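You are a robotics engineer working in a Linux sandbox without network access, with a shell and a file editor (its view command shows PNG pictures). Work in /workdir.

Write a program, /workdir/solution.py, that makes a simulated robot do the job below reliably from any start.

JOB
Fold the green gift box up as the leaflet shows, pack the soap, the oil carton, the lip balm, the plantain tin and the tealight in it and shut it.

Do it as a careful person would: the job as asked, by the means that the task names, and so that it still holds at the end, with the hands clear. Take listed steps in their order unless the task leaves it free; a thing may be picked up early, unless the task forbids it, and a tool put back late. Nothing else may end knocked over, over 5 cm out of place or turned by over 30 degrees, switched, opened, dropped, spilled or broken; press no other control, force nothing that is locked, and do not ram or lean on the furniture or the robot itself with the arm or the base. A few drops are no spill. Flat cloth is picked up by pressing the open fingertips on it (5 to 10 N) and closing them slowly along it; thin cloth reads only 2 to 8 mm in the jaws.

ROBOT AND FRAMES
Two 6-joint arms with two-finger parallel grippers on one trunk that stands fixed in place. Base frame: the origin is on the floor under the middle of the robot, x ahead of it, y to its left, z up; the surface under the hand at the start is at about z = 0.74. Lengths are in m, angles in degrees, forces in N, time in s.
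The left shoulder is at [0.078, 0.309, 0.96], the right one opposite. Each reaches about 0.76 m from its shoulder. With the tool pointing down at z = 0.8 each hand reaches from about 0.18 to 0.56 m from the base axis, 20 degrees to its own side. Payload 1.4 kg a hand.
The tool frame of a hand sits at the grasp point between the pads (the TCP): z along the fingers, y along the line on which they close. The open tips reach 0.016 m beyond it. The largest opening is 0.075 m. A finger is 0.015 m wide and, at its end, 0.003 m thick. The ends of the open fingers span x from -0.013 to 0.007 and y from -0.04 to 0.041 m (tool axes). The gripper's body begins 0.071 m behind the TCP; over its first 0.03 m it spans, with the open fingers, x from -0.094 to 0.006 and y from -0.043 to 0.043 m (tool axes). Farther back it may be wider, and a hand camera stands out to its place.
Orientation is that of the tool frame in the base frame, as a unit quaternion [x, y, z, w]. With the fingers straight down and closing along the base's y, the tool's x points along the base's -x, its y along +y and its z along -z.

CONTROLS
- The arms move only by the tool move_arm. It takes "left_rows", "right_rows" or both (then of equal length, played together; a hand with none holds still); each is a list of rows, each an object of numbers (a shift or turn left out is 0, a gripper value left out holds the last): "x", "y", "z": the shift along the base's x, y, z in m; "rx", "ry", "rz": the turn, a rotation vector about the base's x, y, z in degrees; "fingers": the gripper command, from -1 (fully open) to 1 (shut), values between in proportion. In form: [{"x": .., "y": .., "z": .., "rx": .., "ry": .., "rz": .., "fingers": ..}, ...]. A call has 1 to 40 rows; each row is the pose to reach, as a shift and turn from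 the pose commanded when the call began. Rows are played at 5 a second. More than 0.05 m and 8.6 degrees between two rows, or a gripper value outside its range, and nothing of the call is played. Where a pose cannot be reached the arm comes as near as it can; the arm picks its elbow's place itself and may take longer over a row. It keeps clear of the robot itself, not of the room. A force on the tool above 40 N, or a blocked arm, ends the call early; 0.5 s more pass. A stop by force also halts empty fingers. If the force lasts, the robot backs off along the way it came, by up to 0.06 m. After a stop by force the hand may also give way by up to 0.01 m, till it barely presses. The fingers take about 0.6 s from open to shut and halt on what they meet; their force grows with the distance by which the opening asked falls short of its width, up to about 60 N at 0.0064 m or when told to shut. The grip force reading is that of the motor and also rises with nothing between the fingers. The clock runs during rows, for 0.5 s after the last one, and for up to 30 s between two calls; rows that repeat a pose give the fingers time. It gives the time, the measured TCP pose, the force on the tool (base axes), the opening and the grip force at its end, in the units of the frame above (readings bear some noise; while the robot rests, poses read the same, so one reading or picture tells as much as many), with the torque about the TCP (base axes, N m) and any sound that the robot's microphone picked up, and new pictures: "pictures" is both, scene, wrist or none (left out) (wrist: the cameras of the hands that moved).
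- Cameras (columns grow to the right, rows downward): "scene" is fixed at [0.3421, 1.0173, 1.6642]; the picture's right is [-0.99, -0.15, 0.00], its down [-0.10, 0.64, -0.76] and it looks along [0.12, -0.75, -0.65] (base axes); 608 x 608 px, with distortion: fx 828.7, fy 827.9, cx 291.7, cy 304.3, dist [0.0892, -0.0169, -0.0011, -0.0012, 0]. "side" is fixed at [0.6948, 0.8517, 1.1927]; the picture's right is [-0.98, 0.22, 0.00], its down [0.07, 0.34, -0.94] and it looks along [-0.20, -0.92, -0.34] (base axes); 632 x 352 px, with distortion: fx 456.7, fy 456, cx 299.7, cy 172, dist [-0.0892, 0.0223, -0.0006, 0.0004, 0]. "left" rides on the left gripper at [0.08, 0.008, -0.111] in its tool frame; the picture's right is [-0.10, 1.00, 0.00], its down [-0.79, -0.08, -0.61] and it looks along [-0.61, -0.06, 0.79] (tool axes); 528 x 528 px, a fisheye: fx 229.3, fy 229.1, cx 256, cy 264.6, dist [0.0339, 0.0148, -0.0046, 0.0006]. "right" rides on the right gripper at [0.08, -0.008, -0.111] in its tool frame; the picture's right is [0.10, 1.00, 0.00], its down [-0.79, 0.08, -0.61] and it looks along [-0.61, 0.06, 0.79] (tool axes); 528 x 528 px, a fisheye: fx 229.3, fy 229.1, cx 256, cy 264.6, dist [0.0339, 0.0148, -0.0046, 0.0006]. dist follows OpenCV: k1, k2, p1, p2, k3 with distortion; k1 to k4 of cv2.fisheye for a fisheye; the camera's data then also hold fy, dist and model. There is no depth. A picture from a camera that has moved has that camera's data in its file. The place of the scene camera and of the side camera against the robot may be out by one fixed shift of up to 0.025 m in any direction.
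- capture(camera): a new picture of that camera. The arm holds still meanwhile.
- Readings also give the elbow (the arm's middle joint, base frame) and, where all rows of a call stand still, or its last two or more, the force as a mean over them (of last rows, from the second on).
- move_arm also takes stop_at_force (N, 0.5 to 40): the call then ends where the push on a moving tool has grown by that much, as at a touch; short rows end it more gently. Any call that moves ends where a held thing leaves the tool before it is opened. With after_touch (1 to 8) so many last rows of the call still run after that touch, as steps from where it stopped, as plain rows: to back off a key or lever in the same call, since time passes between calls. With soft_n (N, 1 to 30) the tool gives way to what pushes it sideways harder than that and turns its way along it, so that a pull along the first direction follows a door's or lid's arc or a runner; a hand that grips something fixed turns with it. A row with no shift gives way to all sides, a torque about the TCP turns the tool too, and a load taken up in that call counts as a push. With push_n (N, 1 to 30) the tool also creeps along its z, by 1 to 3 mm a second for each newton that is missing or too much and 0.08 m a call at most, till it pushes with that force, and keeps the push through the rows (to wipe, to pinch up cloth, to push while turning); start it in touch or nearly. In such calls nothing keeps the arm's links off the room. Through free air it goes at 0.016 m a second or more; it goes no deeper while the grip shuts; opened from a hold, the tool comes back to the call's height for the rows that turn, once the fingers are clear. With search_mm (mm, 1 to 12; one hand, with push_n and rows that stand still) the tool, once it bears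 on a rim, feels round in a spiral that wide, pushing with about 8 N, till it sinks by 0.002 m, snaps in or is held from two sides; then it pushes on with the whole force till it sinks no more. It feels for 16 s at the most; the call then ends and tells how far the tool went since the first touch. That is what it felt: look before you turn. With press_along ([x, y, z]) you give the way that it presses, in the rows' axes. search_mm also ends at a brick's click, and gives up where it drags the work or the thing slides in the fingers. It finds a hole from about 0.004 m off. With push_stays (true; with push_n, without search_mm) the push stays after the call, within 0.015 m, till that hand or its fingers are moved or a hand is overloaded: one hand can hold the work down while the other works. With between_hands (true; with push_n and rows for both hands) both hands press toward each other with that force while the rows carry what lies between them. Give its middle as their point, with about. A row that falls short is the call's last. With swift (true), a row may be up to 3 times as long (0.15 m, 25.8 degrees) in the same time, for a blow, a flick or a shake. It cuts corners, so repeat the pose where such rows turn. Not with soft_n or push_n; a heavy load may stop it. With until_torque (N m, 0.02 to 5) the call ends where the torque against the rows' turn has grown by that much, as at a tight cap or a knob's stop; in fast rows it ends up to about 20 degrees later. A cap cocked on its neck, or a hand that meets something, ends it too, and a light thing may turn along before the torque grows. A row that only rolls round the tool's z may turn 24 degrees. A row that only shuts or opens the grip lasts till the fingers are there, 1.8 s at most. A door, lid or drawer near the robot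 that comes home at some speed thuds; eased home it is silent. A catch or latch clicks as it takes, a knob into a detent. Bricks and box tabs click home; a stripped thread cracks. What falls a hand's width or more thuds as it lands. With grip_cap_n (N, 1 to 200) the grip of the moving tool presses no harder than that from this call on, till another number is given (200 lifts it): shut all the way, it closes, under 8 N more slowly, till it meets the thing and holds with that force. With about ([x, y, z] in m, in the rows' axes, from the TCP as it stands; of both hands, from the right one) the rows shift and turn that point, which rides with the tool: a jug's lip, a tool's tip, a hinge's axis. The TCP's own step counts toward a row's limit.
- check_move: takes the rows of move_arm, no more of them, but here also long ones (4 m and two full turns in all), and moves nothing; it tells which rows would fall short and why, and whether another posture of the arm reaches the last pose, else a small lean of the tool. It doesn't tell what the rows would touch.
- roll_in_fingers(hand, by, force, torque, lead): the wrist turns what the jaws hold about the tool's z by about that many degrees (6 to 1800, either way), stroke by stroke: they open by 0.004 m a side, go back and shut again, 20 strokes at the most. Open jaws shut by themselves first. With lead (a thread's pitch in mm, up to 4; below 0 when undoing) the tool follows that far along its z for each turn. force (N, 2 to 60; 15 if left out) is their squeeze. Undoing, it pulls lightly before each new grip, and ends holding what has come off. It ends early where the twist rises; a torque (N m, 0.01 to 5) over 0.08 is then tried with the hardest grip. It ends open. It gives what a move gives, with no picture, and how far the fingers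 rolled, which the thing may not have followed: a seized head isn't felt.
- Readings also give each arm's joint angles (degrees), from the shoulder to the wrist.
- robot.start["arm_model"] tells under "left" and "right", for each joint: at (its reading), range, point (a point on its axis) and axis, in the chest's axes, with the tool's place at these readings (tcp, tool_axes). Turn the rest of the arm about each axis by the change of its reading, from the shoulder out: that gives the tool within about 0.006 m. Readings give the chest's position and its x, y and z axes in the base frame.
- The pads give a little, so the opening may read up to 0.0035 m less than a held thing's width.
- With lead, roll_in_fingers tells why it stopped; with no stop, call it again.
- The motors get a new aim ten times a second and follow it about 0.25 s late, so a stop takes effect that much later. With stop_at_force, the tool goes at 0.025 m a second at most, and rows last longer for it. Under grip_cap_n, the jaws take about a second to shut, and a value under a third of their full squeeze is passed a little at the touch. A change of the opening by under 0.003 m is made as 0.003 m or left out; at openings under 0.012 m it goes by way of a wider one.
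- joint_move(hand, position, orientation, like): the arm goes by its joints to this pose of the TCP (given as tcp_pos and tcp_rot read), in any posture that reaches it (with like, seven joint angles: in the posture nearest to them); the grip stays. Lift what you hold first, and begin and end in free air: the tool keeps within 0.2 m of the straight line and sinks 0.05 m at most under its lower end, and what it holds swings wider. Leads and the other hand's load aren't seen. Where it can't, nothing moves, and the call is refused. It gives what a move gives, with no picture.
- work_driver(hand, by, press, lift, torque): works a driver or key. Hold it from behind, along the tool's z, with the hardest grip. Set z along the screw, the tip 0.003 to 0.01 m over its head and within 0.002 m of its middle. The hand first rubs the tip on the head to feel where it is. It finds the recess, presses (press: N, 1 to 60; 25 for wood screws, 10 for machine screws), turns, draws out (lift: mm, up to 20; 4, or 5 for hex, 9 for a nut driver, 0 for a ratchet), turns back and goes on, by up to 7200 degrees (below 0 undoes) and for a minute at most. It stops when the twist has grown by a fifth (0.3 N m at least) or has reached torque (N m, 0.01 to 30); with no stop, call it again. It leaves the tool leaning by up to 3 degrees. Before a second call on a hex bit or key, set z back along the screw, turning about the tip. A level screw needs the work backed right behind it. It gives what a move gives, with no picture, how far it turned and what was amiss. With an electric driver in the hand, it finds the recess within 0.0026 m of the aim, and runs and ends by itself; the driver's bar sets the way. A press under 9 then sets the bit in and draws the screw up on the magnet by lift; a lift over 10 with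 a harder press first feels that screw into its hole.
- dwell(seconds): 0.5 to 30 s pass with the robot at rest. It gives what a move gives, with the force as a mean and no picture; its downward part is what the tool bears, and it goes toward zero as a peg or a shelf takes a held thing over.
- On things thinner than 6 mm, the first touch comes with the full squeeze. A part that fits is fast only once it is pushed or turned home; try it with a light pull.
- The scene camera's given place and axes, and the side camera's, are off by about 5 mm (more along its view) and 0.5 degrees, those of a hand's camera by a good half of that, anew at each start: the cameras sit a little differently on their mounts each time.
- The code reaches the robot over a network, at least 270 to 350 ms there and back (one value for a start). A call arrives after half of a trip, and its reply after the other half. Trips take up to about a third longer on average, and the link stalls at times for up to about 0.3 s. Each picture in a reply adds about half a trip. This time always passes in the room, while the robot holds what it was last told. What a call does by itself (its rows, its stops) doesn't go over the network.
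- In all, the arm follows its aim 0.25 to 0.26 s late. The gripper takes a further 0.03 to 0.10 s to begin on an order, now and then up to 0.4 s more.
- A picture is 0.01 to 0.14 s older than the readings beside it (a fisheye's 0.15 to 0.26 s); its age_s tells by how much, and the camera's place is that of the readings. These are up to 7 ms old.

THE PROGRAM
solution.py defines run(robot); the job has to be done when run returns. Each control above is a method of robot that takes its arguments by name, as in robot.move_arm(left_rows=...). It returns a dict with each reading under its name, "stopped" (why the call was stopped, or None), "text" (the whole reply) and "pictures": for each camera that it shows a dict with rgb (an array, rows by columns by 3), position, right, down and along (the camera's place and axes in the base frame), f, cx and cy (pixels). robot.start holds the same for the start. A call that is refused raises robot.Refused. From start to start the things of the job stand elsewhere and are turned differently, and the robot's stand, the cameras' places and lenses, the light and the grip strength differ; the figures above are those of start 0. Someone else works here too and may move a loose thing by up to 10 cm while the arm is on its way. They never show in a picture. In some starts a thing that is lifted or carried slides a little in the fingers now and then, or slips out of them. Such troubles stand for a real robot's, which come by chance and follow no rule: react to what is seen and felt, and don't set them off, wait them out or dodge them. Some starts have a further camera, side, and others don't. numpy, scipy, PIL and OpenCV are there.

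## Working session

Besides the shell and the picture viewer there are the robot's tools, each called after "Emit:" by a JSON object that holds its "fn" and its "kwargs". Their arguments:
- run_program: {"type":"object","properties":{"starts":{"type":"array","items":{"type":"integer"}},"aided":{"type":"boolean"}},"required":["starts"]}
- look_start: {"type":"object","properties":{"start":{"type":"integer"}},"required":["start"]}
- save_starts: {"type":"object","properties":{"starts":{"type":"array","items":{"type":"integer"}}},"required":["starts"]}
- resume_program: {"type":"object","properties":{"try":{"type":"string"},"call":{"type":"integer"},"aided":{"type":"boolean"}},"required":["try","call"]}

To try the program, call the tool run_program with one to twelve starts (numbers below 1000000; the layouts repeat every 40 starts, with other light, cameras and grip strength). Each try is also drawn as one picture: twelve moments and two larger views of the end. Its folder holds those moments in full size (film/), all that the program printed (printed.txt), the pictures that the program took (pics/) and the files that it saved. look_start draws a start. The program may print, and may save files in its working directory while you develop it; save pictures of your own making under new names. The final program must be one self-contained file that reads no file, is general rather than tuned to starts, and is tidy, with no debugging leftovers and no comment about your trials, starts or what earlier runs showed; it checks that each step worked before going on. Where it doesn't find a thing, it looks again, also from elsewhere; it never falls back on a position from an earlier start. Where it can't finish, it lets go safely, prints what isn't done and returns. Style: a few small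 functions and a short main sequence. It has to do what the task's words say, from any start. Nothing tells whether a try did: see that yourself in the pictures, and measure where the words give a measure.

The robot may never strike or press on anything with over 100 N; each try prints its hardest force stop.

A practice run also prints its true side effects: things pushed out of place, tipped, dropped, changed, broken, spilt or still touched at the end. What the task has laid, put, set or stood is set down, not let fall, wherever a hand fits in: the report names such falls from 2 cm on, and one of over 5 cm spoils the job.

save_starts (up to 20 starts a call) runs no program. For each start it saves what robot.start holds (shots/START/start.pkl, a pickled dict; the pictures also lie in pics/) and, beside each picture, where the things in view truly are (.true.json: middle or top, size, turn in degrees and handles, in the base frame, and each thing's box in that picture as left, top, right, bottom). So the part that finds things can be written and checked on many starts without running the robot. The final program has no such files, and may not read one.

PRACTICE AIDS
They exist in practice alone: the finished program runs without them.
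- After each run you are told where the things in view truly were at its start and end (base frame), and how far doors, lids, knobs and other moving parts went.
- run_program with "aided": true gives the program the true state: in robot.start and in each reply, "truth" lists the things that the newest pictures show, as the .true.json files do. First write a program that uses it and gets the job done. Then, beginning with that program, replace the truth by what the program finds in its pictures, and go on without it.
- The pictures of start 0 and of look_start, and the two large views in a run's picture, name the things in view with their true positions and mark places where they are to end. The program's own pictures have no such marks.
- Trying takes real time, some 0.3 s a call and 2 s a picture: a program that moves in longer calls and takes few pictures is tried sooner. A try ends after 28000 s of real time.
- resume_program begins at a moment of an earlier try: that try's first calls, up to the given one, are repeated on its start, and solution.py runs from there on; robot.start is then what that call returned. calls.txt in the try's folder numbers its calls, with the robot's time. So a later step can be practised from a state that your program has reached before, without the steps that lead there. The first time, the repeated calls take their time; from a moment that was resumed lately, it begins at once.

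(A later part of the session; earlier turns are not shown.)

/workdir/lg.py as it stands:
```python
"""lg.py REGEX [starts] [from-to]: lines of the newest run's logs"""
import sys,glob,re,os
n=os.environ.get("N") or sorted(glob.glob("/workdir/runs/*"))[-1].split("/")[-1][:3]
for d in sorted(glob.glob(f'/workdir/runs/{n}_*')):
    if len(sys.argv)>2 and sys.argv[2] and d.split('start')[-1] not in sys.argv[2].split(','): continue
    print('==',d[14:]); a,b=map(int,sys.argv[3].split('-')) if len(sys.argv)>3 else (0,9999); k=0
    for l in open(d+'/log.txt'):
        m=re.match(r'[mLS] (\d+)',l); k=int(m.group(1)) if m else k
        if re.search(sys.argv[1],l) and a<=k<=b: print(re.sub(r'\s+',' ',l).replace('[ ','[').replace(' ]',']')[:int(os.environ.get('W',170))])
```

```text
start 30: the program ran to its end; ended at 260 s after 116 calls; force stops 0; side effects: none; picture: runs/088_start30/film.png
truly, at the start (base frame, m): green gift box middle [0.381, 0.021, 0.741], turned 174.0 degrees; soap middle [0.387, 0.396, 0.75], turned -95.0 degrees; green gift box inside top [0.381, 0.019, 0.743], turned 174.0 degrees; oil carton middle [0.372, -0.371, 0.751], turned -89.0 degrees; lip balm middle [0.363, -0.308, 0.751], turned -113.0 degrees; plantain tin middle [0.368, 0.312, 0.749], turned 64.0 degrees; tealight middle [0.44, 0.316, 0.748], turned -73.0 degrees; green gift box right back ear middle [0.247, -0.057, 0.741], turned to 0.0 degrees (shut 90.0, open 0.0); green gift box right side middle [0.255, 0.033, 0.741], turned to 0.0 degrees (shut 90.0, open 0.0); green gift box right lid wing middle [0.249, -0.147, 0.741], turned to 0.0 degrees (shut 90.0, open 0.0); green gift box back wall middle [0.372, -0.07, 0.741], turned to -0.0 degrees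 (shut 90.0, open 0.0); green gift box lid middle [0.364, -0.156, 0.741], turned to -0.0 degrees (shut 90.0, open 0.0); green gift box right front ear middle [0.264, 0.125, 0.741], turned to -0.0 degrees (shut 90.0, open 0.0); green gift box lid flap middle [0.356, -0.237, 0.741], turned to 0.0 degrees (shut 90.0, open 0.0); green gift box front wall middle [0.39, 0.112, 0.741], turned to -0.0 degrees (shut 90.0, open 0.0); green gift box inner wall middle [0.395, 0.167, 0.741], turned to -0.0 degrees (shut 90.0, open 0.0)
truly, at the end (base frame, m): green gift box middle [0.443, 0.04, 0.741], turned 175.0 degrees; soap middle [0.387, 0.396, 0.75], turned -95.0 degrees; green gift box inside top [0.443, 0.038, 0.743], turned 175.0 degrees; oil carton middle [0.372, -0.371, 0.751], turned -89.0 degrees; lip balm middle [0.363, -0.308, 0.751], turned -113.0 degrees; plantain tin middle [0.368, 0.312, 0.749], turned 64.0 degrees; tealight middle [0.44, 0.316, 0.748], turned -73.0 degrees; green gift box left back ear middle [0.561, -0.061, 0.742], turned to 0.5 degrees (shut 90.0, open 0.0); green gift box left side middle [0.569, 0.029, 0.742], turned to 1.0 degrees (shut 90.0, open 0.0); green gift box back wall middle [0.435, -0.051, 0.742], turned to 0.1 degrees (shut 90.0, open 0.0); green gift box left lid wing middle [0.542, -0.149, 0.742], turned to 0.0 degrees (shut 90.0, open 0.0); green gift box left front ear middle [0.576, 0.121, 0.742], turned to 0.3 degrees (shut 90.0, open 0.0); green gift box lid middle [0.428, -0.137, 0.742], turned to -0.1 degrees (shut 90.0, open 0.0); box leaflet middle [0.742, 0.011, 0.873], turned -85.0 degrees; green gift box front wall middle [0.451, 0.131, 0.742], turned to 0.4 degrees (shut 90.0, open 0.0); green gift box wall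 top middle [0.453, 0.159, 0.742], turned to -0.1 degrees (shut 90.0, open 0.0)
truly, parts that move: green gift box right back ear turns from 90 (shut) to 0 (open) degrees: 0 at the start, 0 to 0.1 on the way, 0.1 at the end; green gift box right side turns from 90 (shut) to 0 (open) degrees: 0 at the start, 0 to 0 on the way, 0 at the end; green gift box right lid wing turns from 90 (shut) to 0 (open) degrees: 0 at the start, 0 to 0 on the way, 0 at the end; green gift box back wall turns from 90 (shut) to 0 (open) degrees: -0 at the start, -0 to 0.2 on the way, 0.1 at the end; green gift box lid turns from 90 (shut) to 0 (open) degrees: -0 at the start, -0.2 to -0 on the way, -0.1 at the end; green gift box right front ear turns from 90 (shut) to 0 (open) degrees: -0 at the start, -0 to -0 on the way, -0 at the end; green gift box lid flap turns from 90 (shut) to 0 (open) degrees: 0 at the start, 0 to 0 on the way, 0 at the end; green gift box front wall turns from 90 (shut) to 0 (open) degrees: -0 at the start, -0 to 0.5 on the way, 0.4 at the end

start 39: the program ran to its end; ended at 141 s after 64 calls; force stops 0; side effects: none; picture: runs/088_start39/film.png
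truly, at the start (base frame, m): green gift box middle [0.367, 0.033, 0.741], turned -177.0 degrees; soap middle [0.366, 0.426, 0.75], turned 10.0 degrees; green gift box inside top [0.367, 0.032, 0.743], turned -177.0 degrees; oil carton middle [0.37, -0.418, 0.751], turned 25.0 degrees; lip balm middle [0.334, -0.302, 0.751], turned -105.0 degrees; plantain tin middle [0.323, 0.286, 0.749], turned -173.0 degrees; tealight middle [0.444, 0.269, 0.748], turned 158.0 degrees; green gift box inner wall middle [0.359, 0.18, 0.741], turned to -0.0 degrees (shut 90.0, open 0.0); green gift box right lid wing middle [0.262, -0.153, 0.741], turned to 0.0 degrees (shut 90.0, open 0.0); green gift box wall top middle [0.36, 0.152, 0.741], turned to -0.0 degrees (shut 90.0, open 0.0); green gift box lid middle [0.377, -0.144, 0.741], turned to -0.0 degrees (shut 90.0, open 0.0); green gift box right back ear middle [0.247, -0.064, 0.741], turned to 0.0 degrees (shut 90.0, open 0.0); green gift box back wall middle [0.372, -0.058, 0.741], turned to -0.0 degrees (shut 90.0, open 0.0); green gift box front wall middle [0.362, 0.124, 0.741], turned to -0.0 degrees (shut 90.0, open 0.0); green gift box lid flap middle [0.382, -0.225, 0.741], turned to 0.0 degrees (shut 90.0, open 0.0); green gift box right front ear middle [0.236, 0.118, 0.741], turned to -0.0 degrees (shut 90.0, open 0.0)
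truly, at the end (base frame, m): green gift box middle [0.346, 0.023, 0.742], turned -175.0 degrees; soap middle [0.366, 0.426, 0.75], turned 10.0 degrees; green gift box inside top [0.347, 0.022, 0.743], turned -175.0 degrees; oil carton middle [0.37, -0.418, 0.751], turned 25.0 degrees; lip balm middle [0.334, -0.302, 0.751], turned -105.0 degrees; plantain tin middle [0.323, 0.286, 0.749], turned -173.0 degrees; tealight middle [0.444, 0.269, 0.748], turned 158.0 degrees; green gift box left side middle [0.451, 0.032, 0.766], turned to 82.3 degrees (shut 90.0, open 0.0); green gift box left front ear middle [0.443, 0.124, 0.766], turned to 0.0 degrees (shut 90.0, open 0.0); green gift box left back ear middle [0.458, -0.059, 0.766], turned to -0.0 degrees (shut 90.0, open 0.0); green gift box front wall middle [0.339, 0.114, 0.742], turned to 0.3 degrees (shut 90.0, open 0.0); green gift box back wall middle [0.354, -0.068, 0.742], turned to 0.0 degrees (shut 90.0, open 0.0); green gift box wall top middle [0.337, 0.142, 0.742], turned to -0.0 degrees (shut 90.0, open 0.0); green gift box inner wall middle [0.335, 0.169, 0.742], turned to -0.0 degrees (shut 90.0, open 0.0); green gift box left lid wing middle [0.476, -0.147, 0.742], turned to 0.4 degrees (shut 90.0, open 0.0); green gift box lid middle [0.361, -0.153, 0.742], turned to -0.0 degrees (shut 90.0, open 0.0)
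truly, parts that move: green gift box inner wall turns from 90 (shut) to 0 (open) degrees: -0 at the start, -0 to -0 on the way, -0 at the end; green gift box right lid wing turns from 90 (shut) to 0 (open) degrees: 0 at the start, 0 to 0 on the way, 0 at the end; green gift box wall top turns from 90 (shut) to 0 (open) degrees: -0 at the start, -0 to -0 on the way, -0 at the end; green gift box lid turns from 90 (shut) to 0 (open) degrees: -0 at the start, -0.1 to -0 on the way, -0 at the end; green gift box right back ear turns from 90 (shut) to 0 (open) degrees: 0 at the start, 0 to 0 on the way, 0 at the end; green gift box back wall turns from 90 (shut) to 0 (open) degrees: -0 at the start, -0 to 0.1 on the way, 0 at the end; green gift box front wall turns from 90 (shut) to 0 (open) degrees: -0 at the start, -0 to 0.4 on the way, 0.3 at the end; green gift box lid flap turns from 90 (shut) to 0 (open) degrees: 0 at the start, 0 to 0 on the way, 0 at the end

start 9: the program ran to its end; ended at 469 s after 190 calls; force stops 0; side effects: none; picture: runs/088_start9/film.png
truly, at the start (base frame, m): green gift box middle [0.495, 0.099, 0.741], turned 179.0 degrees; soap middle [0.488, 0.404, 0.75], turned -78.0 degrees; green gift box inside top [0.495, 0.097, 0.743], turned 179.0 degrees; oil carton middle [0.49, -0.421, 0.751], turned -178.0 degrees; lip balm middle [0.514, -0.318, 0.751], turned -112.0 degrees; plantain tin middle [0.484, 0.324, 0.749], turned 115.0 degrees; tealight middle [0.589, 0.324, 0.748], turned -91.0 degrees; lid middle [0.28, 0.76, 0.974], turned -140.0 degrees; lavender oil bottle middle [0.28, 0.76, 0.94], turned -140.0 degrees; green gift box right lid wing middle [0.376, -0.079, 0.741], turned to 0.0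 degrees (shut 90.0, open 0.0); green gift box right back ear middle [0.367, 0.011, 0.741], turned to 0.0 degrees (shut 90.0, open 0.0); lid middle [0.28, 0.83, 0.974], turned 180.0 degrees; eucalyptus oil bottle middle [0.28, 0.83, 0.94], turned 180.0 degrees; green gift box right side middle [0.369, 0.102, 0.741], turned to 0.0 degrees (shut 90.0, open 0.0); green gift box lid middle [0.492, -0.078, 0.741], turned to -0.0 degrees (shut 90.0, open 0.0); green gift box lid flap middle [0.49, -0.16, 0.741], turned to 0.0 degrees (shut 90.0, open 0.0)
truly, at the end (base frame, m): green gift box middle [0.476, -0.005, 0.741], turned 167.0 degrees; soap middle [0.488, 0.404, 0.75], turned -78.0 degrees; green gift box inside top [0.475, -0.006, 0.743], turned 167.0 degrees; oil carton middle [0.49, -0.421, 0.751], turned -178.0 degrees; lip balm middle [0.514, -0.318, 0.751], turned -112.0 degrees; plantain tin middle [0.484, 0.324, 0.749], turned 115.0 degrees; tealight middle [0.589, 0.324, 0.748], turned -91.0 degrees; green gift box right lid wing middle [0.339, -0.158, 0.76], turned to 86.8 degrees (shut 90.0, open 0.0); green gift box right back ear middle [0.352, -0.069, 0.765], turned to -0.8 degrees (shut 90.0, open 0.0); green gift box lid middle [0.436, -0.178, 0.741], turned to -0.0 degrees (shut 90.0, open 0.0); green gift box lid flap middle [0.417, -0.257, 0.742], turned to 0.3 degrees (shut 90.0, open 0.0); green gift box back wall middle [0.455, -0.094, 0.742], turned to 0.0 degrees (shut 90.0, open 0.0); green gift box right side middle [0.372, 0.019, 0.766], turned to 79.5 degrees (shut 90.0, open 0.0); green gift box left lid wing middle [0.547, -0.206, 0.742], turned to 0.2 degrees (shut 90.0, open 0.0); green gift box left back ear middle [0.578,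 -0.122, 0.742], turned to 0.3 degrees (shut 90.0, open 0.0); green gift box right front ear middle [0.393, 0.109, 0.766], turned to -0.8 degrees (shut 90.0, open 0.0)
truly, parts that move: green gift box right lid wing turns from 90 (shut) to 0 (open) degrees: 0 at the start, 0 to 145.4 on the way, 86.8 at the end; green gift box right back ear turns from 90 (shut) to 0 (open) degrees: 0 at the start, -4.2 to 0.1 on the way, -0.8 at the end; green gift box right side turns from 90 (shut) to 0 (open) degrees: 0 at the start, 0 to 136.1 on the way, 79.5 at the end; green gift box lid turns from 90 (shut) to 0 (open) degrees: -0 at the start, -2.6 to 0.1 on the way, -0 at the end; green gift box lid flap turns from 90 (shut) to 0 (open) degrees: 0 at the start, 0 to 0.3 on the way, 0.3 at the end; green gift box right front ear turns from 90 (shut) to 0 (open) degrees: -0 at the start, -4.3 to -0 on the way, -0.8 at the end; green gift box inner wall turns from 90 (shut) to 0 (open) degrees: -0 at the start, -0 to -0 on the way, -0 at the end; green gift box wall top turns from 90 (shut) to 0 (open) degrees: -0 at the start, -0 to -0 on the way, -0 at the end

start 12: the program ran to its end; ended at 363 s after 166 calls; force stops 1, the hardest at 40 N; side effects: none; picture: runs/088_start12/film.png
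truly, at the start (base frame, m): green gift box middle [0.411, -0.019, 0.741], turned -175.0 degrees; soap middle [0.411, 0.362, 0.75], turned -136.0 degrees; green gift box inside top [0.411, -0.02, 0.743], turned -175.0 degrees; oil carton middle [0.389, -0.405, 0.751], turned 132.0 degrees; lip balm middle [0.407, -0.324, 0.751], turned -74.0 degrees; plantain tin middle [0.387, 0.243, 0.749], turned 162.0 degrees; tealight middle [0.517, 0.263, 0.748], turned -98.0 degrees; green gift box right lid wing middle [0.313, -0.208, 0.741], turned to 0.0 degrees (shut 90.0, open 0.0); green gift box right back ear middle [0.294, -0.12, 0.741], turned to 0.0 degrees (shut 90.0, open 0.0); green gift box lid middle [0.427, -0.195, 0.741], turned to -0.0 degrees (shut 90.0, open 0.0); green gift box back wall middle [0.419, -0.11, 0.741], turned to -0.0 degrees (shut 90.0, open 0.0); green gift box lid flap middle [0.435, -0.276, 0.741], turned to 0.0 degrees (shut 90.0, open 0.0); green gift box right side middle [0.286, -0.03, 0.741], turned to 0.0 degrees (shut 90.0, open 0.0); green gift box left lid wing middle [0.542, -0.188, 0.741], turned to 0.0 degrees (shut 90.0, open 0.0); green gift box left back ear middle [0.545, -0.098, 0.741], turned to 0.0 degrees (shut 90.0, open 0.0); green gift box right front ear middle [0.277, 0.062, 0.741], turned to -0.0 degrees (shut 90.0, open 0.0)
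truly, at the end (base frame, m): green gift box middle [0.404, 0.008, 0.742], turned 167.0 degrees; soap middle [0.411, 0.362, 0.75], turned -136.0 degrees; green gift box inside top [0.404, 0.007, 0.743], turned 167.0 degrees; oil carton middle [0.389, -0.405, 0.751], turned 132.0 degrees; lip balm middle [0.407, -0.324, 0.751], turned -74.0 degrees; plantain tin middle [0.387, 0.243, 0.749], turned 162.0 degrees; tealight middle [0.517, 0.263, 0.748], turned -98.0 degrees; green gift box right lid wing middle [0.272, -0.147, 0.76], turned to 94.6 degrees (shut 90.0, open 0.0); green gift box right back ear middle [0.281, -0.057, 0.766], turned to -0.9 degrees (shut 90.0, open 0.0); green gift box lid middle [0.365, -0.165, 0.741], turned to 0.0 degrees (shut 90.0, open 0.0); green gift box lid flap middle [0.348, -0.244, 0.742], turned to 0.4 degrees (shut 90.0, open 0.0); green gift box back wall middle [0.384, -0.081, 0.742], turned to -0.0 degrees (shut 90.0, open 0.0); green gift box right side middle [0.301, 0.031, 0.766], turned to 80.0 degrees (shut 90.0, open 0.0); green gift box left lid wing middle [0.477, -0.193, 0.742], turned to 0.2 degrees (shut 90.0, open 0.0); green gift box left back ear middle [0.507, -0.108, 0.742], turned to 0.2 degrees (shut 90.0, open 0.0); lid middle [0.18, 0.71, 0.974], turned -140.0 degrees
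truly, parts that move: green gift box right lid wing turns from 90 (shut) to 0 (open) degrees: 0 at the start, 0 to 158.3 on the way, 94.6 at the end; green gift box right back ear turns from 90 (shut) to 0 (open) degrees: 0 at the start, -3.7 to 0.1 on the way, -0.9 at the end; green gift box lid turns from 90 (shut) to 0 (open) degrees: -0 at the start, -0.1 to 0.1 on the way, 0 at the end; green gift box back wall turns from 90 (shut) to 0 (open) degrees: -0 at the start, -0.7 to 0.2 on the way, -0 at the end; green gift box lid flap turns from 90 (shut) to 0 (open) degrees: 0 at the start, 0 to 0.4 on the way, 0.4 at the end; green gift box right side turns from 90 (shut) to 0 (open) degrees: 0 at the start, 0 to 136.3 on the way, 80 at the end; green gift box left lid wing turns from 90 (shut) to 0 (open) degrees: 0 at the start, 0 to 0.2 on the way, 0.2 at the end; green gift box left back ear turns from 90 (shut) to 0 (open) degrees: 0 at the start, 0 to 0.3 on the way, 0.2 at the end

start 28: the program ran to its end; ended at 355 s after 157 calls; force stops 0; side effects: none; picture: runs/088_start28/film.png
truly, at the start (base frame, m): green gift box middle [0.413, -0.029, 0.741], turned 174.0 degrees; soap middle [0.339, 0.358, 0.75], turned 12.0 degrees; green gift box inside top [0.413, -0.031, 0.743], turned 174.0 degrees; oil carton middle [0.376, -0.43, 0.751], turned -76.0 degrees; lip balm middle [0.392, -0.36, 0.751], turned -109.0 degrees; plantain tin middle [0.314, 0.284, 0.749], turned 90.0 degrees; tealight middle [0.443, 0.277, 0.748], turned -121.0 degrees; green gift box lid middle [0.395, -0.205, 0.741], turned to -0.0 degrees (shut 90.0, open 0.0); green gift box back wall middle [0.404, -0.12, 0.741], turned to -0.0 degrees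 (shut 90.0, open 0.0); green gift box right lid wing middle [0.28, -0.196, 0.741], turned to 0.0 degrees (shut 90.0, open 0.0); green gift box right back ear middle [0.279, -0.106, 0.741], turned to 0.0 degrees (shut 90.0, open 0.0); green gift box inner wall middle [0.428, 0.117, 0.741], turned to -0.0 degrees (shut 90.0, open 0.0); green gift box lid flap middle [0.387, -0.286, 0.741], turned to 0.0 degrees (shut 90.0, open 0.0); green gift box right front ear middle [0.297, 0.076, 0.741], turned to -0.0 degrees (shut 90.0, open 0.0); green gift box wall top middle [0.425, 0.09, 0.741], turned to -0.0 degrees (shut 90.0, open 0.0); green gift box front wall middle [0.422, 0.062, 0.741], turned to -0.0 degrees (shut 90.0, open 0.0)
truly, at the end (base frame, m): green gift box middle [0.421, -0.006, 0.742], turned 168.0 degrees; soap middle [0.339, 0.358, 0.75], turned 12.0 degrees; green gift box inside top [0.421, -0.007, 0.743], turned 168.0 degrees; oil carton middle [0.376, -0.43, 0.751], turned -76.0 degrees; lip balm middle [0.392, -0.36, 0.751], turned -109.0 degrees; plantain tin middle [0.314, 0.284, 0.749], turned 90.0 degrees; tealight middle [0.443, 0.277, 0.748], turned -121.0 degrees; green gift box right lid wing middle [0.288, -0.161, 0.76], turned to 91.0 degrees (shut 90.0, open 0.0); green gift box right back ear middle [0.299, -0.072, 0.766], turned to 0.1 degrees (shut 90.0, open 0.0); green gift box lid middle [0.383, -0.179, 0.741], turned to 0.1 degrees (shut 90.0, open 0.0); green gift box lid flap middle [0.366, -0.258, 0.742], turned to 0.3 degrees (shut 90.0, open 0.0); green gift box back wall middle [0.402, -0.095, 0.742], turned to -0.1 degrees (shut 90.0, open 0.0); green gift box right side middle [0.319, 0.017, 0.766], turned to 81.6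 degrees (shut 90.0, open 0.0); green gift box left lid wing middle [0.495, -0.206, 0.742], turned to 0.2 degrees (shut 90.0, open 0.0); green gift box left back ear middle [0.525, -0.121, 0.742], turned to 0.3 degrees (shut 90.0, open 0.0); green gift box right front ear middle [0.339, 0.107, 0.766], turned to 0.1 degrees (shut 90.0, open 0.0)
truly, parts that move: green gift box lid turns from 90 (shut) to 0 (open) degrees: -0 at the start, -0.1 to 0.1 on the way, 0.1 at the end; green gift box back wall turns from 90 (shut) to 0 (open) degrees: -0 at the start, -0.2 to 0.2 on the way, -0.1 at the end; green gift box right lid wing turns from 90 (shut) to 0 (open) degrees: 0 at the start, 0 to 152.3 on the way, 91 at the end; green gift box right back ear turns from 90 (shut) to 0 (open) degrees: 0 at the start, -8.7 to 0.1 on the way, 0.1 at the end; green gift box inner wall turns from 90 (shut) to 0 (open) degrees: -0 at the start, -0 to -0 on the way, -0 at the end; green gift box lid flap turns from 90 (shut) to 0 (open) degrees: 0 at the start, 0 to 0.4 on the way, 0.3 at the end; green gift box right front ear turns from 90 (shut) to 0 (open) degrees: -0 at the start, -8.7 to 0.1 on the way, 0.1 at the end; green gift box wall top turns from 90 (shut) to 0 (open) degrees: -0 at the start, -0.1 to -0 on the way, -0.1 at the end

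start 15: the program ran to its end; ended at 473 s after 194 calls; force stops 0; side effects: none; picture: runs/088_start15/film.png
truly, at the start (base frame, m): green gift box middle [0.524, 0.043, 0.741], turned 167.0 degrees; soap middle [0.502, 0.336, 0.75], turned 148.0 degrees; green gift box inside top [0.524, 0.041, 0.743], turned 167.0 degrees; oil carton middle [0.504, -0.427, 0.751], turned -79.0 degrees; lip balm middle [0.555, -0.339, 0.751], turned 77.0 degrees; plantain tin middle [0.45, 0.24, 0.749], turned 6.0 degrees; tealight middle [0.606, 0.264, 0.748], turned 114.0 degrees; lavender oil bottle middle [0.28, 0.71, 0.94], turned -140.0 degrees; lid middle [0.28, 0.71, 0.974], turned -140.0 degrees; eucalyptus oil bottle middle [0.28, 0.78, 0.94], turned 180.0 degrees; green gift box right lid wing middle [0.372, -0.107, 0.741], turned to 0.0 degrees (shut 90.0, open 0.0); green gift box right back ear middle [0.381, -0.017, 0.741], turned to 0.0 degrees (shut 90.0, open 0.0); green gift box lid middle [0.485, -0.13, 0.741], turned to -0.0 degrees (shut 90.0, open 0.0); green gift box lid flap middle [0.467, -0.209, 0.741], turned to 0.0 degrees (shut 90.0, open 0.0); green gift box back wall middle [0.504, -0.046, 0.741], turned to -0.0 degrees (shut 90.0, open 0.0); green gift box right side middle [0.401, 0.071, 0.741], turned to 0.0 degrees (shut 90.0, open 0.0)
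truly, at the end (base frame, m): green gift box middle [0.482, 0.006, 0.741], turned 167.0 degrees; soap middle [0.502, 0.336, 0.75], turned 148.0 degrees; green gift box inside top [0.481, 0.004, 0.743], turned 167.0 degrees; oil carton middle [0.504, -0.427, 0.751], turned -79.0 degrees; lip balm middle [0.555, -0.339, 0.751], turned 77.0 degrees; plantain tin middle [0.444, 0.241, 0.749], turned -2.0 degrees; tealight middle [0.606, 0.264, 0.748], turned 114.0 degrees; green gift box right lid wing middle [0.347, -0.148, 0.76], turned to 89.8 degrees (shut 90.0, open 0.0); green gift box right back ear middle [0.358, -0.059, 0.766], turned to -1.1 degrees (shut 90.0, open 0.0); green gift box lid middle [0.442, -0.167, 0.741], turned to 0.0 degrees (shut 90.0, open 0.0); green gift box lid flap middle [0.424, -0.246, 0.742], turned to 0.5 degrees (shut 90.0, open 0.0); green gift box back wall middle [0.461, -0.083, 0.741], turned to -0.0 degrees (shut 90.0, open 0.0); green gift box right side middle [0.379, 0.03, 0.766], turned to 80.2 degrees (shut 90.0, open 0.0); green gift box left lid wing middle [0.554, -0.195, 0.742], turned to 0.2 degrees (shut 90.0, open 0.0); lavender oil bottle middle [0.28, 0.71, 0.94], turned -140.0 degrees; green gift box left back ear middle [0.584, -0.111, 0.742], turned to 0.2 degrees (shut 90.0, open 0.0)
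truly, parts that move: green gift box right lid wing turns from 90 (shut) to 0 (open) degrees: 0 at the start, 0 to 150.3 on the way, 89.8 at the end; green gift box right back ear turns from 90 (shut) to 0 (open) degrees: 0 at the start, -7.1 to 0.1 on the way, -1.1 at the end; green gift box lid turns from 90 (shut) to 0 (open) degrees: -0 at the start, -2.9 to 0.2 on the way, 0 at the end; green gift box lid flap turns from 90 (shut) to 0 (open) degrees: 0 at the start, 0 to 0.5 on the way, 0.5 at the end; green gift box back wall turns from 90 (shut) to 0 (open) degrees: -0 at the start, -1.7 to 0.3 on the way, -0 at the end; green gift box right side turns from 90 (shut) to 0 (open) degrees: 0 at the start, 0 to 137.6 on the way, 80.2 at the end; green gift box right front ear turns from 90 (shut) to 0 (open) degrees: -0 at the start, -7.1 to -0 on the way, -1.2 at the end; green gift box inner wall turns from 90 (shut) to 0 (open) degrees: -0 at the start, -0 to -0 on the way, -0 at the end

start 22: the program ran to its end; ended at 288 s after 132 calls; force stops 1, the hardest at 40 N; side effects: none; picture: runs/088_start22/film.png
truly, at the start (base frame, m): green gift box middle [0.469, -0.05, 0.741], turned -180.0 degrees; soap middle [0.467, 0.307, 0.75], turned -104.0 degrees; green gift box inside top [0.469, -0.052, 0.743], turned -180.0 degrees; oil carton middle [0.472, -0.504, 0.751], turned -104.0 degrees; lip balm middle [0.469, -0.416, 0.751], turned 160.0 degrees; plantain tin middle [0.44, 0.172, 0.749], turned -157.0 degrees; tealight middle [0.538, 0.192, 0.748], turned 21.0 degrees; lavender oil bottle middle [0.23, 0.66, 0.94], turned -140.0 degrees; lid middle [0.23, 0.66, 0.974], turned -140.0 degrees; green gift box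 right lid wing middle [0.355, -0.231, 0.741], turned to 0.0 degrees (shut 90.0, open 0.0); green gift box right back ear middle [0.343, -0.142, 0.741], turned to 0.0 degrees (shut 90.0, open 0.0); eucalyptus oil bottle middle [0.23, 0.73, 0.94], turned 180.0 degrees; lid middle [0.23, 0.73, 0.974], turned 180.0 degrees; green gift box lid middle [0.47, -0.228, 0.741], turned to -0.0 degrees (shut 90.0, open 0.0); desk fan middle [0.491, 0.725, 1.099], turned -176.0 degrees; green gift box back wall middle [0.469, -0.142, 0.741], turned to -0.0 degrees (shut 90.0, open 0.0)
truly, at the end (base frame, m): green gift box middle [0.449, -0.002, 0.742], turned 164.0 degrees; soap middle [0.467, 0.307, 0.75], turned -104.0 degrees; green gift box inside top [0.448, -0.003, 0.743], turned 164.0 degrees; oil carton middle [0.472, -0.504, 0.751], turned -104.0 degrees; lip balm middle [0.469, -0.416, 0.751], turned 160.0 degrees; plantain tin middle [0.447, 0.202, 0.749], turned -147.0 degrees; tealight middle [0.538, 0.192, 0.748], turned 21.0 degrees; green gift box right lid wing middle [0.289, -0.144, 0.746], turned to 14.0 degrees (shut 90.0, open 0.0); green gift box right back ear middle [0.322, -0.06, 0.766], turned to -0.2 degrees (shut 90.0, open 0.0); green gift box lid middle [0.4, -0.172, 0.741], turned to 0.0 degrees (shut 90.0, open 0.0); green gift box lid flap middle [0.378, -0.251, 0.742], turned to 0.2 degrees (shut 90.0, open 0.0); green gift box back wall middle [0.424, -0.089, 0.742], turned to -0.0 degrees (shut 90.0, open 0.0); green gift box right side middle [0.347, 0.027, 0.766], turned to 80.6 degrees (shut 90.0, open 0.0); lid middle [0.23, 0.66, 0.974], turned -140.0 degrees; lavender oil bottle middle [0.23, 0.66, 0.94], turned -140.0 degrees;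 green gift box left lid wing middle [0.511, -0.206, 0.742], turned to 0.2 degrees (shut 90.0, open 0.0)
truly, parts that move: green gift box right lid wing turns from 90 (shut) to 0 (open) degrees: 0 at the start, 0 to 14 on the way, 14 at the end; green gift box right back ear turns from 90 (shut) to 0 (open) degrees: 0 at the start, -7.3 to 0.3 on the way, -0.2 at the end; green gift box lid turns from 90 (shut) to 0 (open) degrees: -0 at the start, -0.1 to 0.1 on the way, 0 at the end; green gift box back wall turns from 90 (shut) to 0 (open) degrees: -0 at the start, -0.5 to 0.2 on the way, -0 at the end; green gift box right side turns from 90 (shut) to 0 (open) degrees: 0 at the start, 0 to 137.5 on the way, 80.6 at the end; green gift box lid flap turns from 90 (shut) to 0 (open) degrees: 0 at the start, 0 to 0.2 on the way, 0.2 at the end; green gift box right front ear turns from 90 (shut) to 0 (open) degrees: -0 at the start, -7.3 to -0 on the way, -0.2 at the end; green gift box front wall turns from 90 (shut) to 0 (open) degrees: -0 at the start, -0 to 0.4 on the way, 0.2 at the end

start 33: the program ran to its end; ended at 494 s after 210 calls; force stops 0; side effects: none; picture: runs/088_start33/film.png
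truly, at the start (base frame, m): green gift box middle [0.431, 0.047, 0.741], turned -179.0 degrees; soap middle [0.394, 0.406, 0.75], turned -33.0 degrees; green gift box inside top [0.431, 0.046, 0.743], turned -179.0 degrees; oil carton middle [0.39, -0.39, 0.751], turned -140.0 degrees; lip balm middle [0.453, -0.294, 0.751], turned -16.0 degrees; plantain tin middle [0.416, 0.277, 0.749], turned -81.0 degrees; tealight middle [0.496, 0.328, 0.748], turned -69.0 degrees; green gift box right front ear middle [0.304, 0.138, 0.741], turned to -0.0 degrees (shut 90.0, open 0.0); green gift box right side middle [0.305, 0.046, 0.741], turned to 0.0 degrees (shut 90.0, open 0.0); green gift box wall top middle [0.43, 0.166, 0.741], turned to -0.0 degrees (shut 90.0, open 0.0); green gift box inner wall middle [0.429, 0.194, 0.741], turned to -0.0 degrees (shut 90.0, open 0.0); green gift box front wall middle [0.43, 0.139, 0.741], turned to -0.0 degrees (shut 90.0, open 0.0); green gift box right back ear middle [0.307, -0.045, 0.741], turned to 0.0 degrees (shut 90.0, open 0.0); green gift box back wall middle [0.433, -0.044, 0.741], turned to -0.0 degrees (shut 90.0, open 0.0); green gift box left front ear middle [0.556, 0.141, 0.741], turned to -0.0 degrees (shut 90.0, open 0.0); green gift box lid flap middle [0.435, -0.212, 0.741], turned to 0.0 degrees (shut 90.0, open 0.0)
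truly, at the end (base frame, m): green gift box middle [0.416, -0.002, 0.742], turned 168.0 degrees; soap middle [0.394, 0.406, 0.75], turned -33.0 degrees; green gift box inside top [0.416, -0.003, 0.743], turned 168.0 degrees; oil carton middle [0.39, -0.39, 0.751], turned -140.0 degrees; lip balm middle [0.449, -0.329, 0.751], turned -2.0 degrees; plantain tin middle [0.416, 0.277, 0.749], turned -81.0 degrees; tealight middle [0.496, 0.328, 0.748], turned -69.0 degrees; green gift box right lid wing middle [0.285, -0.158, 0.76], turned to 97.2 degrees (shut 90.0, open 0.0); green gift box right back ear middle [0.291, -0.067, 0.766], turned to -11.5 degrees (shut 90.0, open 0.0); green gift box lid middle [0.378, -0.175, 0.741], turned to 0.0 degrees (shut 90.0, open 0.0); green gift box lid flap middle [0.361, -0.255, 0.742], turned to 0.3 degrees (shut 90.0, open 0.0); green gift box back wall middle [0.397, -0.091, 0.742], turned to -0.0 degrees (shut 90.0, open 0.0); green gift box right side middle [0.315, 0.02, 0.766], turned to 86.9 degrees (shut 90.0, open 0.0); green gift box left lid wing middle [0.49, -0.202, 0.742], turned to 0.3 degrees (shut 90.0, open 0.0); green gift box left back ear middle [0.52, -0.117, 0.742], turned to 0.1 degrees (shut 90.0, open 0.0); green gift box right front ear middle [0.329, 0.111, 0.766], turned to -11.5 degrees (shut 90.0, open 0.0)
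truly, parts that move: green gift box right front ear turns from 90 (shut) to 0 (open) degrees: -0 at the start, -27.9 to -0 on the way, -11.5 at the end; green gift box right side turns from 90 (shut) to 0 (open) degrees: 0 at the start, 0 to 146.7 on the way, 86.9 at the end; green gift box wall top turns from 90 (shut) to 0 (open) degrees: -0 at the start, -0 to -0 on the way, -0 at the end; green gift box inner wall turns from 90 (shut) to 0 (open) degrees: -0 at the start, -0 to -0 on the way, -0 at the end; green gift box front wall turns from 90 (shut) to 0 (open) degrees: -0 at the start, -0 to 0.8 on the way, -0 at the end; green gift box right back ear turns from 90 (shut) to 0 (open) degrees: 0 at the start, -27.9 to 0.1 on the way, -11.5 at the end; green gift box back wall turns from 90 (shut) to 0 (open) degrees: -0 at the start, -0.8 to 0.2 on the way, -0 at the end; green gift box left front ear turns from 90 (shut) to 0 (open) degrees: -0 at the start, -0 to -0 on the way, -0 at the end

start 64: the program ran to its end; ended at 311 s after 139 calls; force stops 0; side effects: none; picture: runs/088_start64/film.png
truly, at the start (base frame, m): green gift box middle [0.398, -0.106, 0.741], turned 156.0 degrees; soap middle [0.34, 0.307, 0.75], turned -7.0 degrees; green gift box inside top [0.397, -0.107, 0.743], turned 156.0 degrees; oil carton middle [0.379, -0.518, 0.751], turned 153.0 degrees; lip balm middle [0.389, -0.411, 0.751], turned -65.0 degrees; plantain tin middle [0.345, 0.198, 0.749], turned 168.0 degrees; tealight middle [0.458, 0.235, 0.748], turned -103.0 degrees; green gift box right front ear middle [0.321, 0.03, 0.741], turned to -0.0 degrees (shut 90.0, open 0.0); green gift box right side middle [0.283, -0.054, 0.741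], turned to 0.0 degrees (shut 90.0, open 0.0); green gift box inner wall middle [0.458, 0.028, 0.741], turned to -0.0 degrees (shut 90.0, open 0.0); green gift box wall top middle [0.447, 0.003, 0.741], turned to -0.0 degrees (shut 90.0, open 0.0); green gift box front wall middle [0.436, -0.023, 0.741], turned to -0.0 degrees (shut 90.0, open 0.0); green gift box lid middle [0.325, -0.267, 0.741], turned to -0.0 degrees (shut 90.0, open 0.0); green gift box back wall middle [0.36, -0.189, 0.741], turned to -0.0 degrees (shut 90.0, open 0.0); green gift box right lid wing middle [0.219, -0.223, 0.741], turned to 0.0 degrees (shut 90.0, open 0.0); green gift box lid flap middle [0.291, -0.342, 0.741], turned to 0.0 degrees (shut 90.0, open 0.0)
truly, at the end (base frame, m): green gift box middle [0.422, 0.003, 0.742], turned 169.0 degrees; soap middle [0.34, 0.307, 0.75], turned -7.0 degrees; green gift box inside top [0.422, 0.001, 0.743], turned 169.0 degrees; oil carton middle [0.379, -0.518, 0.751], turned 153.0 degrees; lip balm middle [0.389, -0.411, 0.751], turned -65.0 degrees; plantain tin middle [0.343, 0.199, 0.749], turned 167.0 degrees; tealight middle [0.458, 0.235, 0.748], turned -103.0 degrees; green gift box right lid wing middle [0.295, -0.156, 0.76], turned to 94.8 degrees (shut 90.0, open 0.0); green gift box right back ear middle [0.303, -0.067, 0.766], turned to 0.5 degrees (shut 90.0, open 0.0); green gift box lid middle [0.39, -0.171, 0.742], turned to 0.0 degrees (shut 90.0, open 0.0); green gift box lid flap middle [0.374, -0.251, 0.742], turned to 0.3 degrees (shut 90.0, open 0.0); green gift box back wall middle [0.405, -0.087, 0.742], turned to -0.0 degrees (shut 90.0, open 0.0); green gift box right side middle [0.32, 0.022, 0.766], turned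 to 83.2 degrees (shut 90.0, open 0.0); green gift box left lid wing middle [0.502, -0.195, 0.742], turned to 0.2 degrees (shut 90.0, open 0.0); lid middle [0.13, 0.66, 0.974], turned -140.0 degrees; lavender oil bottle middle [0.13, 0.66, 0.94], turned -140.0 degrees
truly, parts that move: green gift box right front ear turns from 90 (shut) to 0 (open) degrees: -0 at the start, -12.7 to 0.1 on the way, 0.1 at the end; green gift box right side turns from 90 (shut) to 0 (open) degrees: 0 at the start, 0 to 140.7 on the way, 83.2 at the end; green gift box inner wall turns from 90 (shut) to 0 (open) degrees: -0 at the start, -0 to -0 on the way, -0 at the end; green gift box wall top turns from 90 (shut) to 0 (open) degrees: -0 at the start, -0 to -0 on the way, -0 at the end; green gift box front wall turns from 90 (shut) to 0 (open) degrees: -0 at the start, -0 to 0.3 on the way, 0.1 at the end; green gift box lid turns from 90 (shut) to 0 (open) degrees: -0 at the start, -0.1 to 0.3 on the way, 0 at the end; green gift box back wall turns from 90 (shut) to 0 (open) degrees: -0 at the start, -0.5 to 0.1 on the way, -0 at the end; green gift box right lid wing turns from 90 (shut) to 0 (open) degrees: 0 at the start, 0 to 161.7 on the way, 94.8 at the end
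```

```bash
cd /workdir; cat > ks.sh <<'E'
#!/bin/bash
# strokes summary: ks.sh [starts]
W=200 python3 lg.py '^[SXBwK]|STOP stopped.*force' $1 | sed -E 's/(box\([^)]*\)).*/\1/; s/\[[^]]*\]+//g' | awk '/^==/{printf "\n%s ",$2; next} /^S.*(crease|slide)/{printf "<%s %s %s %s %s %s %s> ", $3,$4,$5,$6,$7,$8,$9; next} /^S/{next} /^K/{if($2=="top"||$2=="flap") printf "%s%s%s %s; ", $3,$4,$5,$6; else printf "%s%s%s %s; ", $4,$5,$6,$7; next} /^m/{printf "[STOP %s %s] ",$2,$4; next} /^B/{printf "[B %s %s] ",$2,substr($0,length($0)-45); next} /^X/{printf "[X %s] ",substr($0,length($0)-70); next} {printf "%s", $0}' | sed 's/lean//g; s/sway/s/g; s/  */ /g; s/->/>/g; s/box//g'; echo
E
chmod +x ks.sh; ./ks.sh
```

```text
088_start10 l45s-0 0>2; l45s-0 2>3; l45s-0 3>5; l45s-0 5>21; l45s-0 21>41; l45s-0 41>84; <t184 crease far side (356 57 24)> wall 383 
088_start12 [STOP 21 move<prise] l45s20 0>-0; l45s20 -0>5; l45s20 5>21; l36s20 21>35; l36s30 36>79; <t171 slide (417 0 0) > r36s20 79>81; <t218 crease near side (418 -1 0)> <t246 slide (418 7 -15) > r45s-0 0>6; r45s-0 6>13; r45s10 13>32; r45s10 32>95; <t362 crease near wing (404 8 -13)> wall 593 
088_start15 r36s30 0>4; r36s30 4>15; r36s40 15>31; r36s40 31>78; <t158 slide (456 6 0) > l36s30 79>80; l36s30 80>81; l36s30 81>81; r36s30 81>82; <t308 crease near side (458 6 -1)> <t336 slide (477 5 -15) > r45s20 -0>20; <t404 slide (478 7 -15) > r36s10 21>40; r36s10 40>92; <t472 crease near wing (482 6 -13)> wall 617 
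088_start20 l45s10 0>4; [STOP 32 move<prise] l45s10 4>12; r45s-0 13>34; r45s-0 34>84; <t145 crease far side (329 -27 17)> wall 300 
088_start22 [STOP 21 move<prise] l36s30 0>0; l36s30 0>17; r36s30 17>31; r36s40 31>46; r36s40 46>72; <t189 slide (432 -2 -1) > l36s30 73>81; <t233 crease near side (432 -2 -1)> <t253 slide (451 -1 -16) > r45s10 -0>14; [X stroke(cell)| ~~~~~~~~~~~^^^^^^| File "/workdir/main.py", line 917, in ] wall 445 
088_start28 r45s20 -0>6; r45s20 6>19; r36s20 19>33; r36s20 33>77; <t157 slide (415 2 0) > l36s20 78>83; <t195 crease near side (415 3 0)> <t216 slide (417 0 -15) > r45s-0 -0>3; r45s-0 3>10; r45s10 10>27; r45s10 27>44; r45s10 44>93; <t354 crease near wing (421 -6 -12)> wall 499 
088_start29 l45s-0 0>3; l45s-0 3>12; l45s-0 12>34; l45s-0 34>85; <t135 crease far side (318 69 -3)> wall 260 
088_start30 r45s20 -0>-0; r45s30 -0>-0; r45s30 -0>0; r45s30 0>0; r36s40 0>-0; r45s40 -0>0; r45s40 0>1; r45s40 1>1; r45s40 1>1; [X _stroke(cell)| ~~~~~~~~~~~^^^^^^| File "/workdir/main.py", line 917, in] wall 429 
088_start33 l36s20 -0>9; l36s20 9>27; l36s30 27>47; l36s30 47>76; <t145 slide (419 5 0) > l36s20 77>81; r36s20 81>89; <t233 crease near side (407 -7 1)> <t260 slide (422 2 -15) > r45s-0 -0>0; r45s-0 0>3; r45s-0 3>27; r45s10 28>47; r45s10 47>88; r45s10 88>86; r45s10 86>87; r45s10 87>99; <t494 crease near wing (416 -2 -12)> wall 646 
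088_start39 l45s10 0>6; l45s10 6>20; l45s-0 19>42; l45s-0 42>84; <t140 crease far side (346 23 5)> wall 279 
088_start64 r45s-0 0>4; r45s-0 4>11; r45s10 11>31; r45s10 31>81; r45s10 81>84; <t162 crease near side (404 -120 -24)> <t192 slide (421 4 -15) > r45s-0 -0>5; r45s-0 5>18; r45s10 18>39; r45s20 39>96; <t311 crease near wing (422 3 -11)> wall 496 
088_start9 l36s30 -0>5; l36s30 5>21; l36s40 20>32; l36s40 32>47; l36s40 47>76; <t192 slide (459 3 0) > l36s30 77>80; r36s30 81>80; l36s30 81>82; <t329 crease near side (460 3 0)> <t350 slide (479 1 -15) > r45s20 0>12; r45s20 12>19; r45s20 19>38; r36s10 39>88; <t468 crease near wing (476 -5 -13)> wall 712 
```

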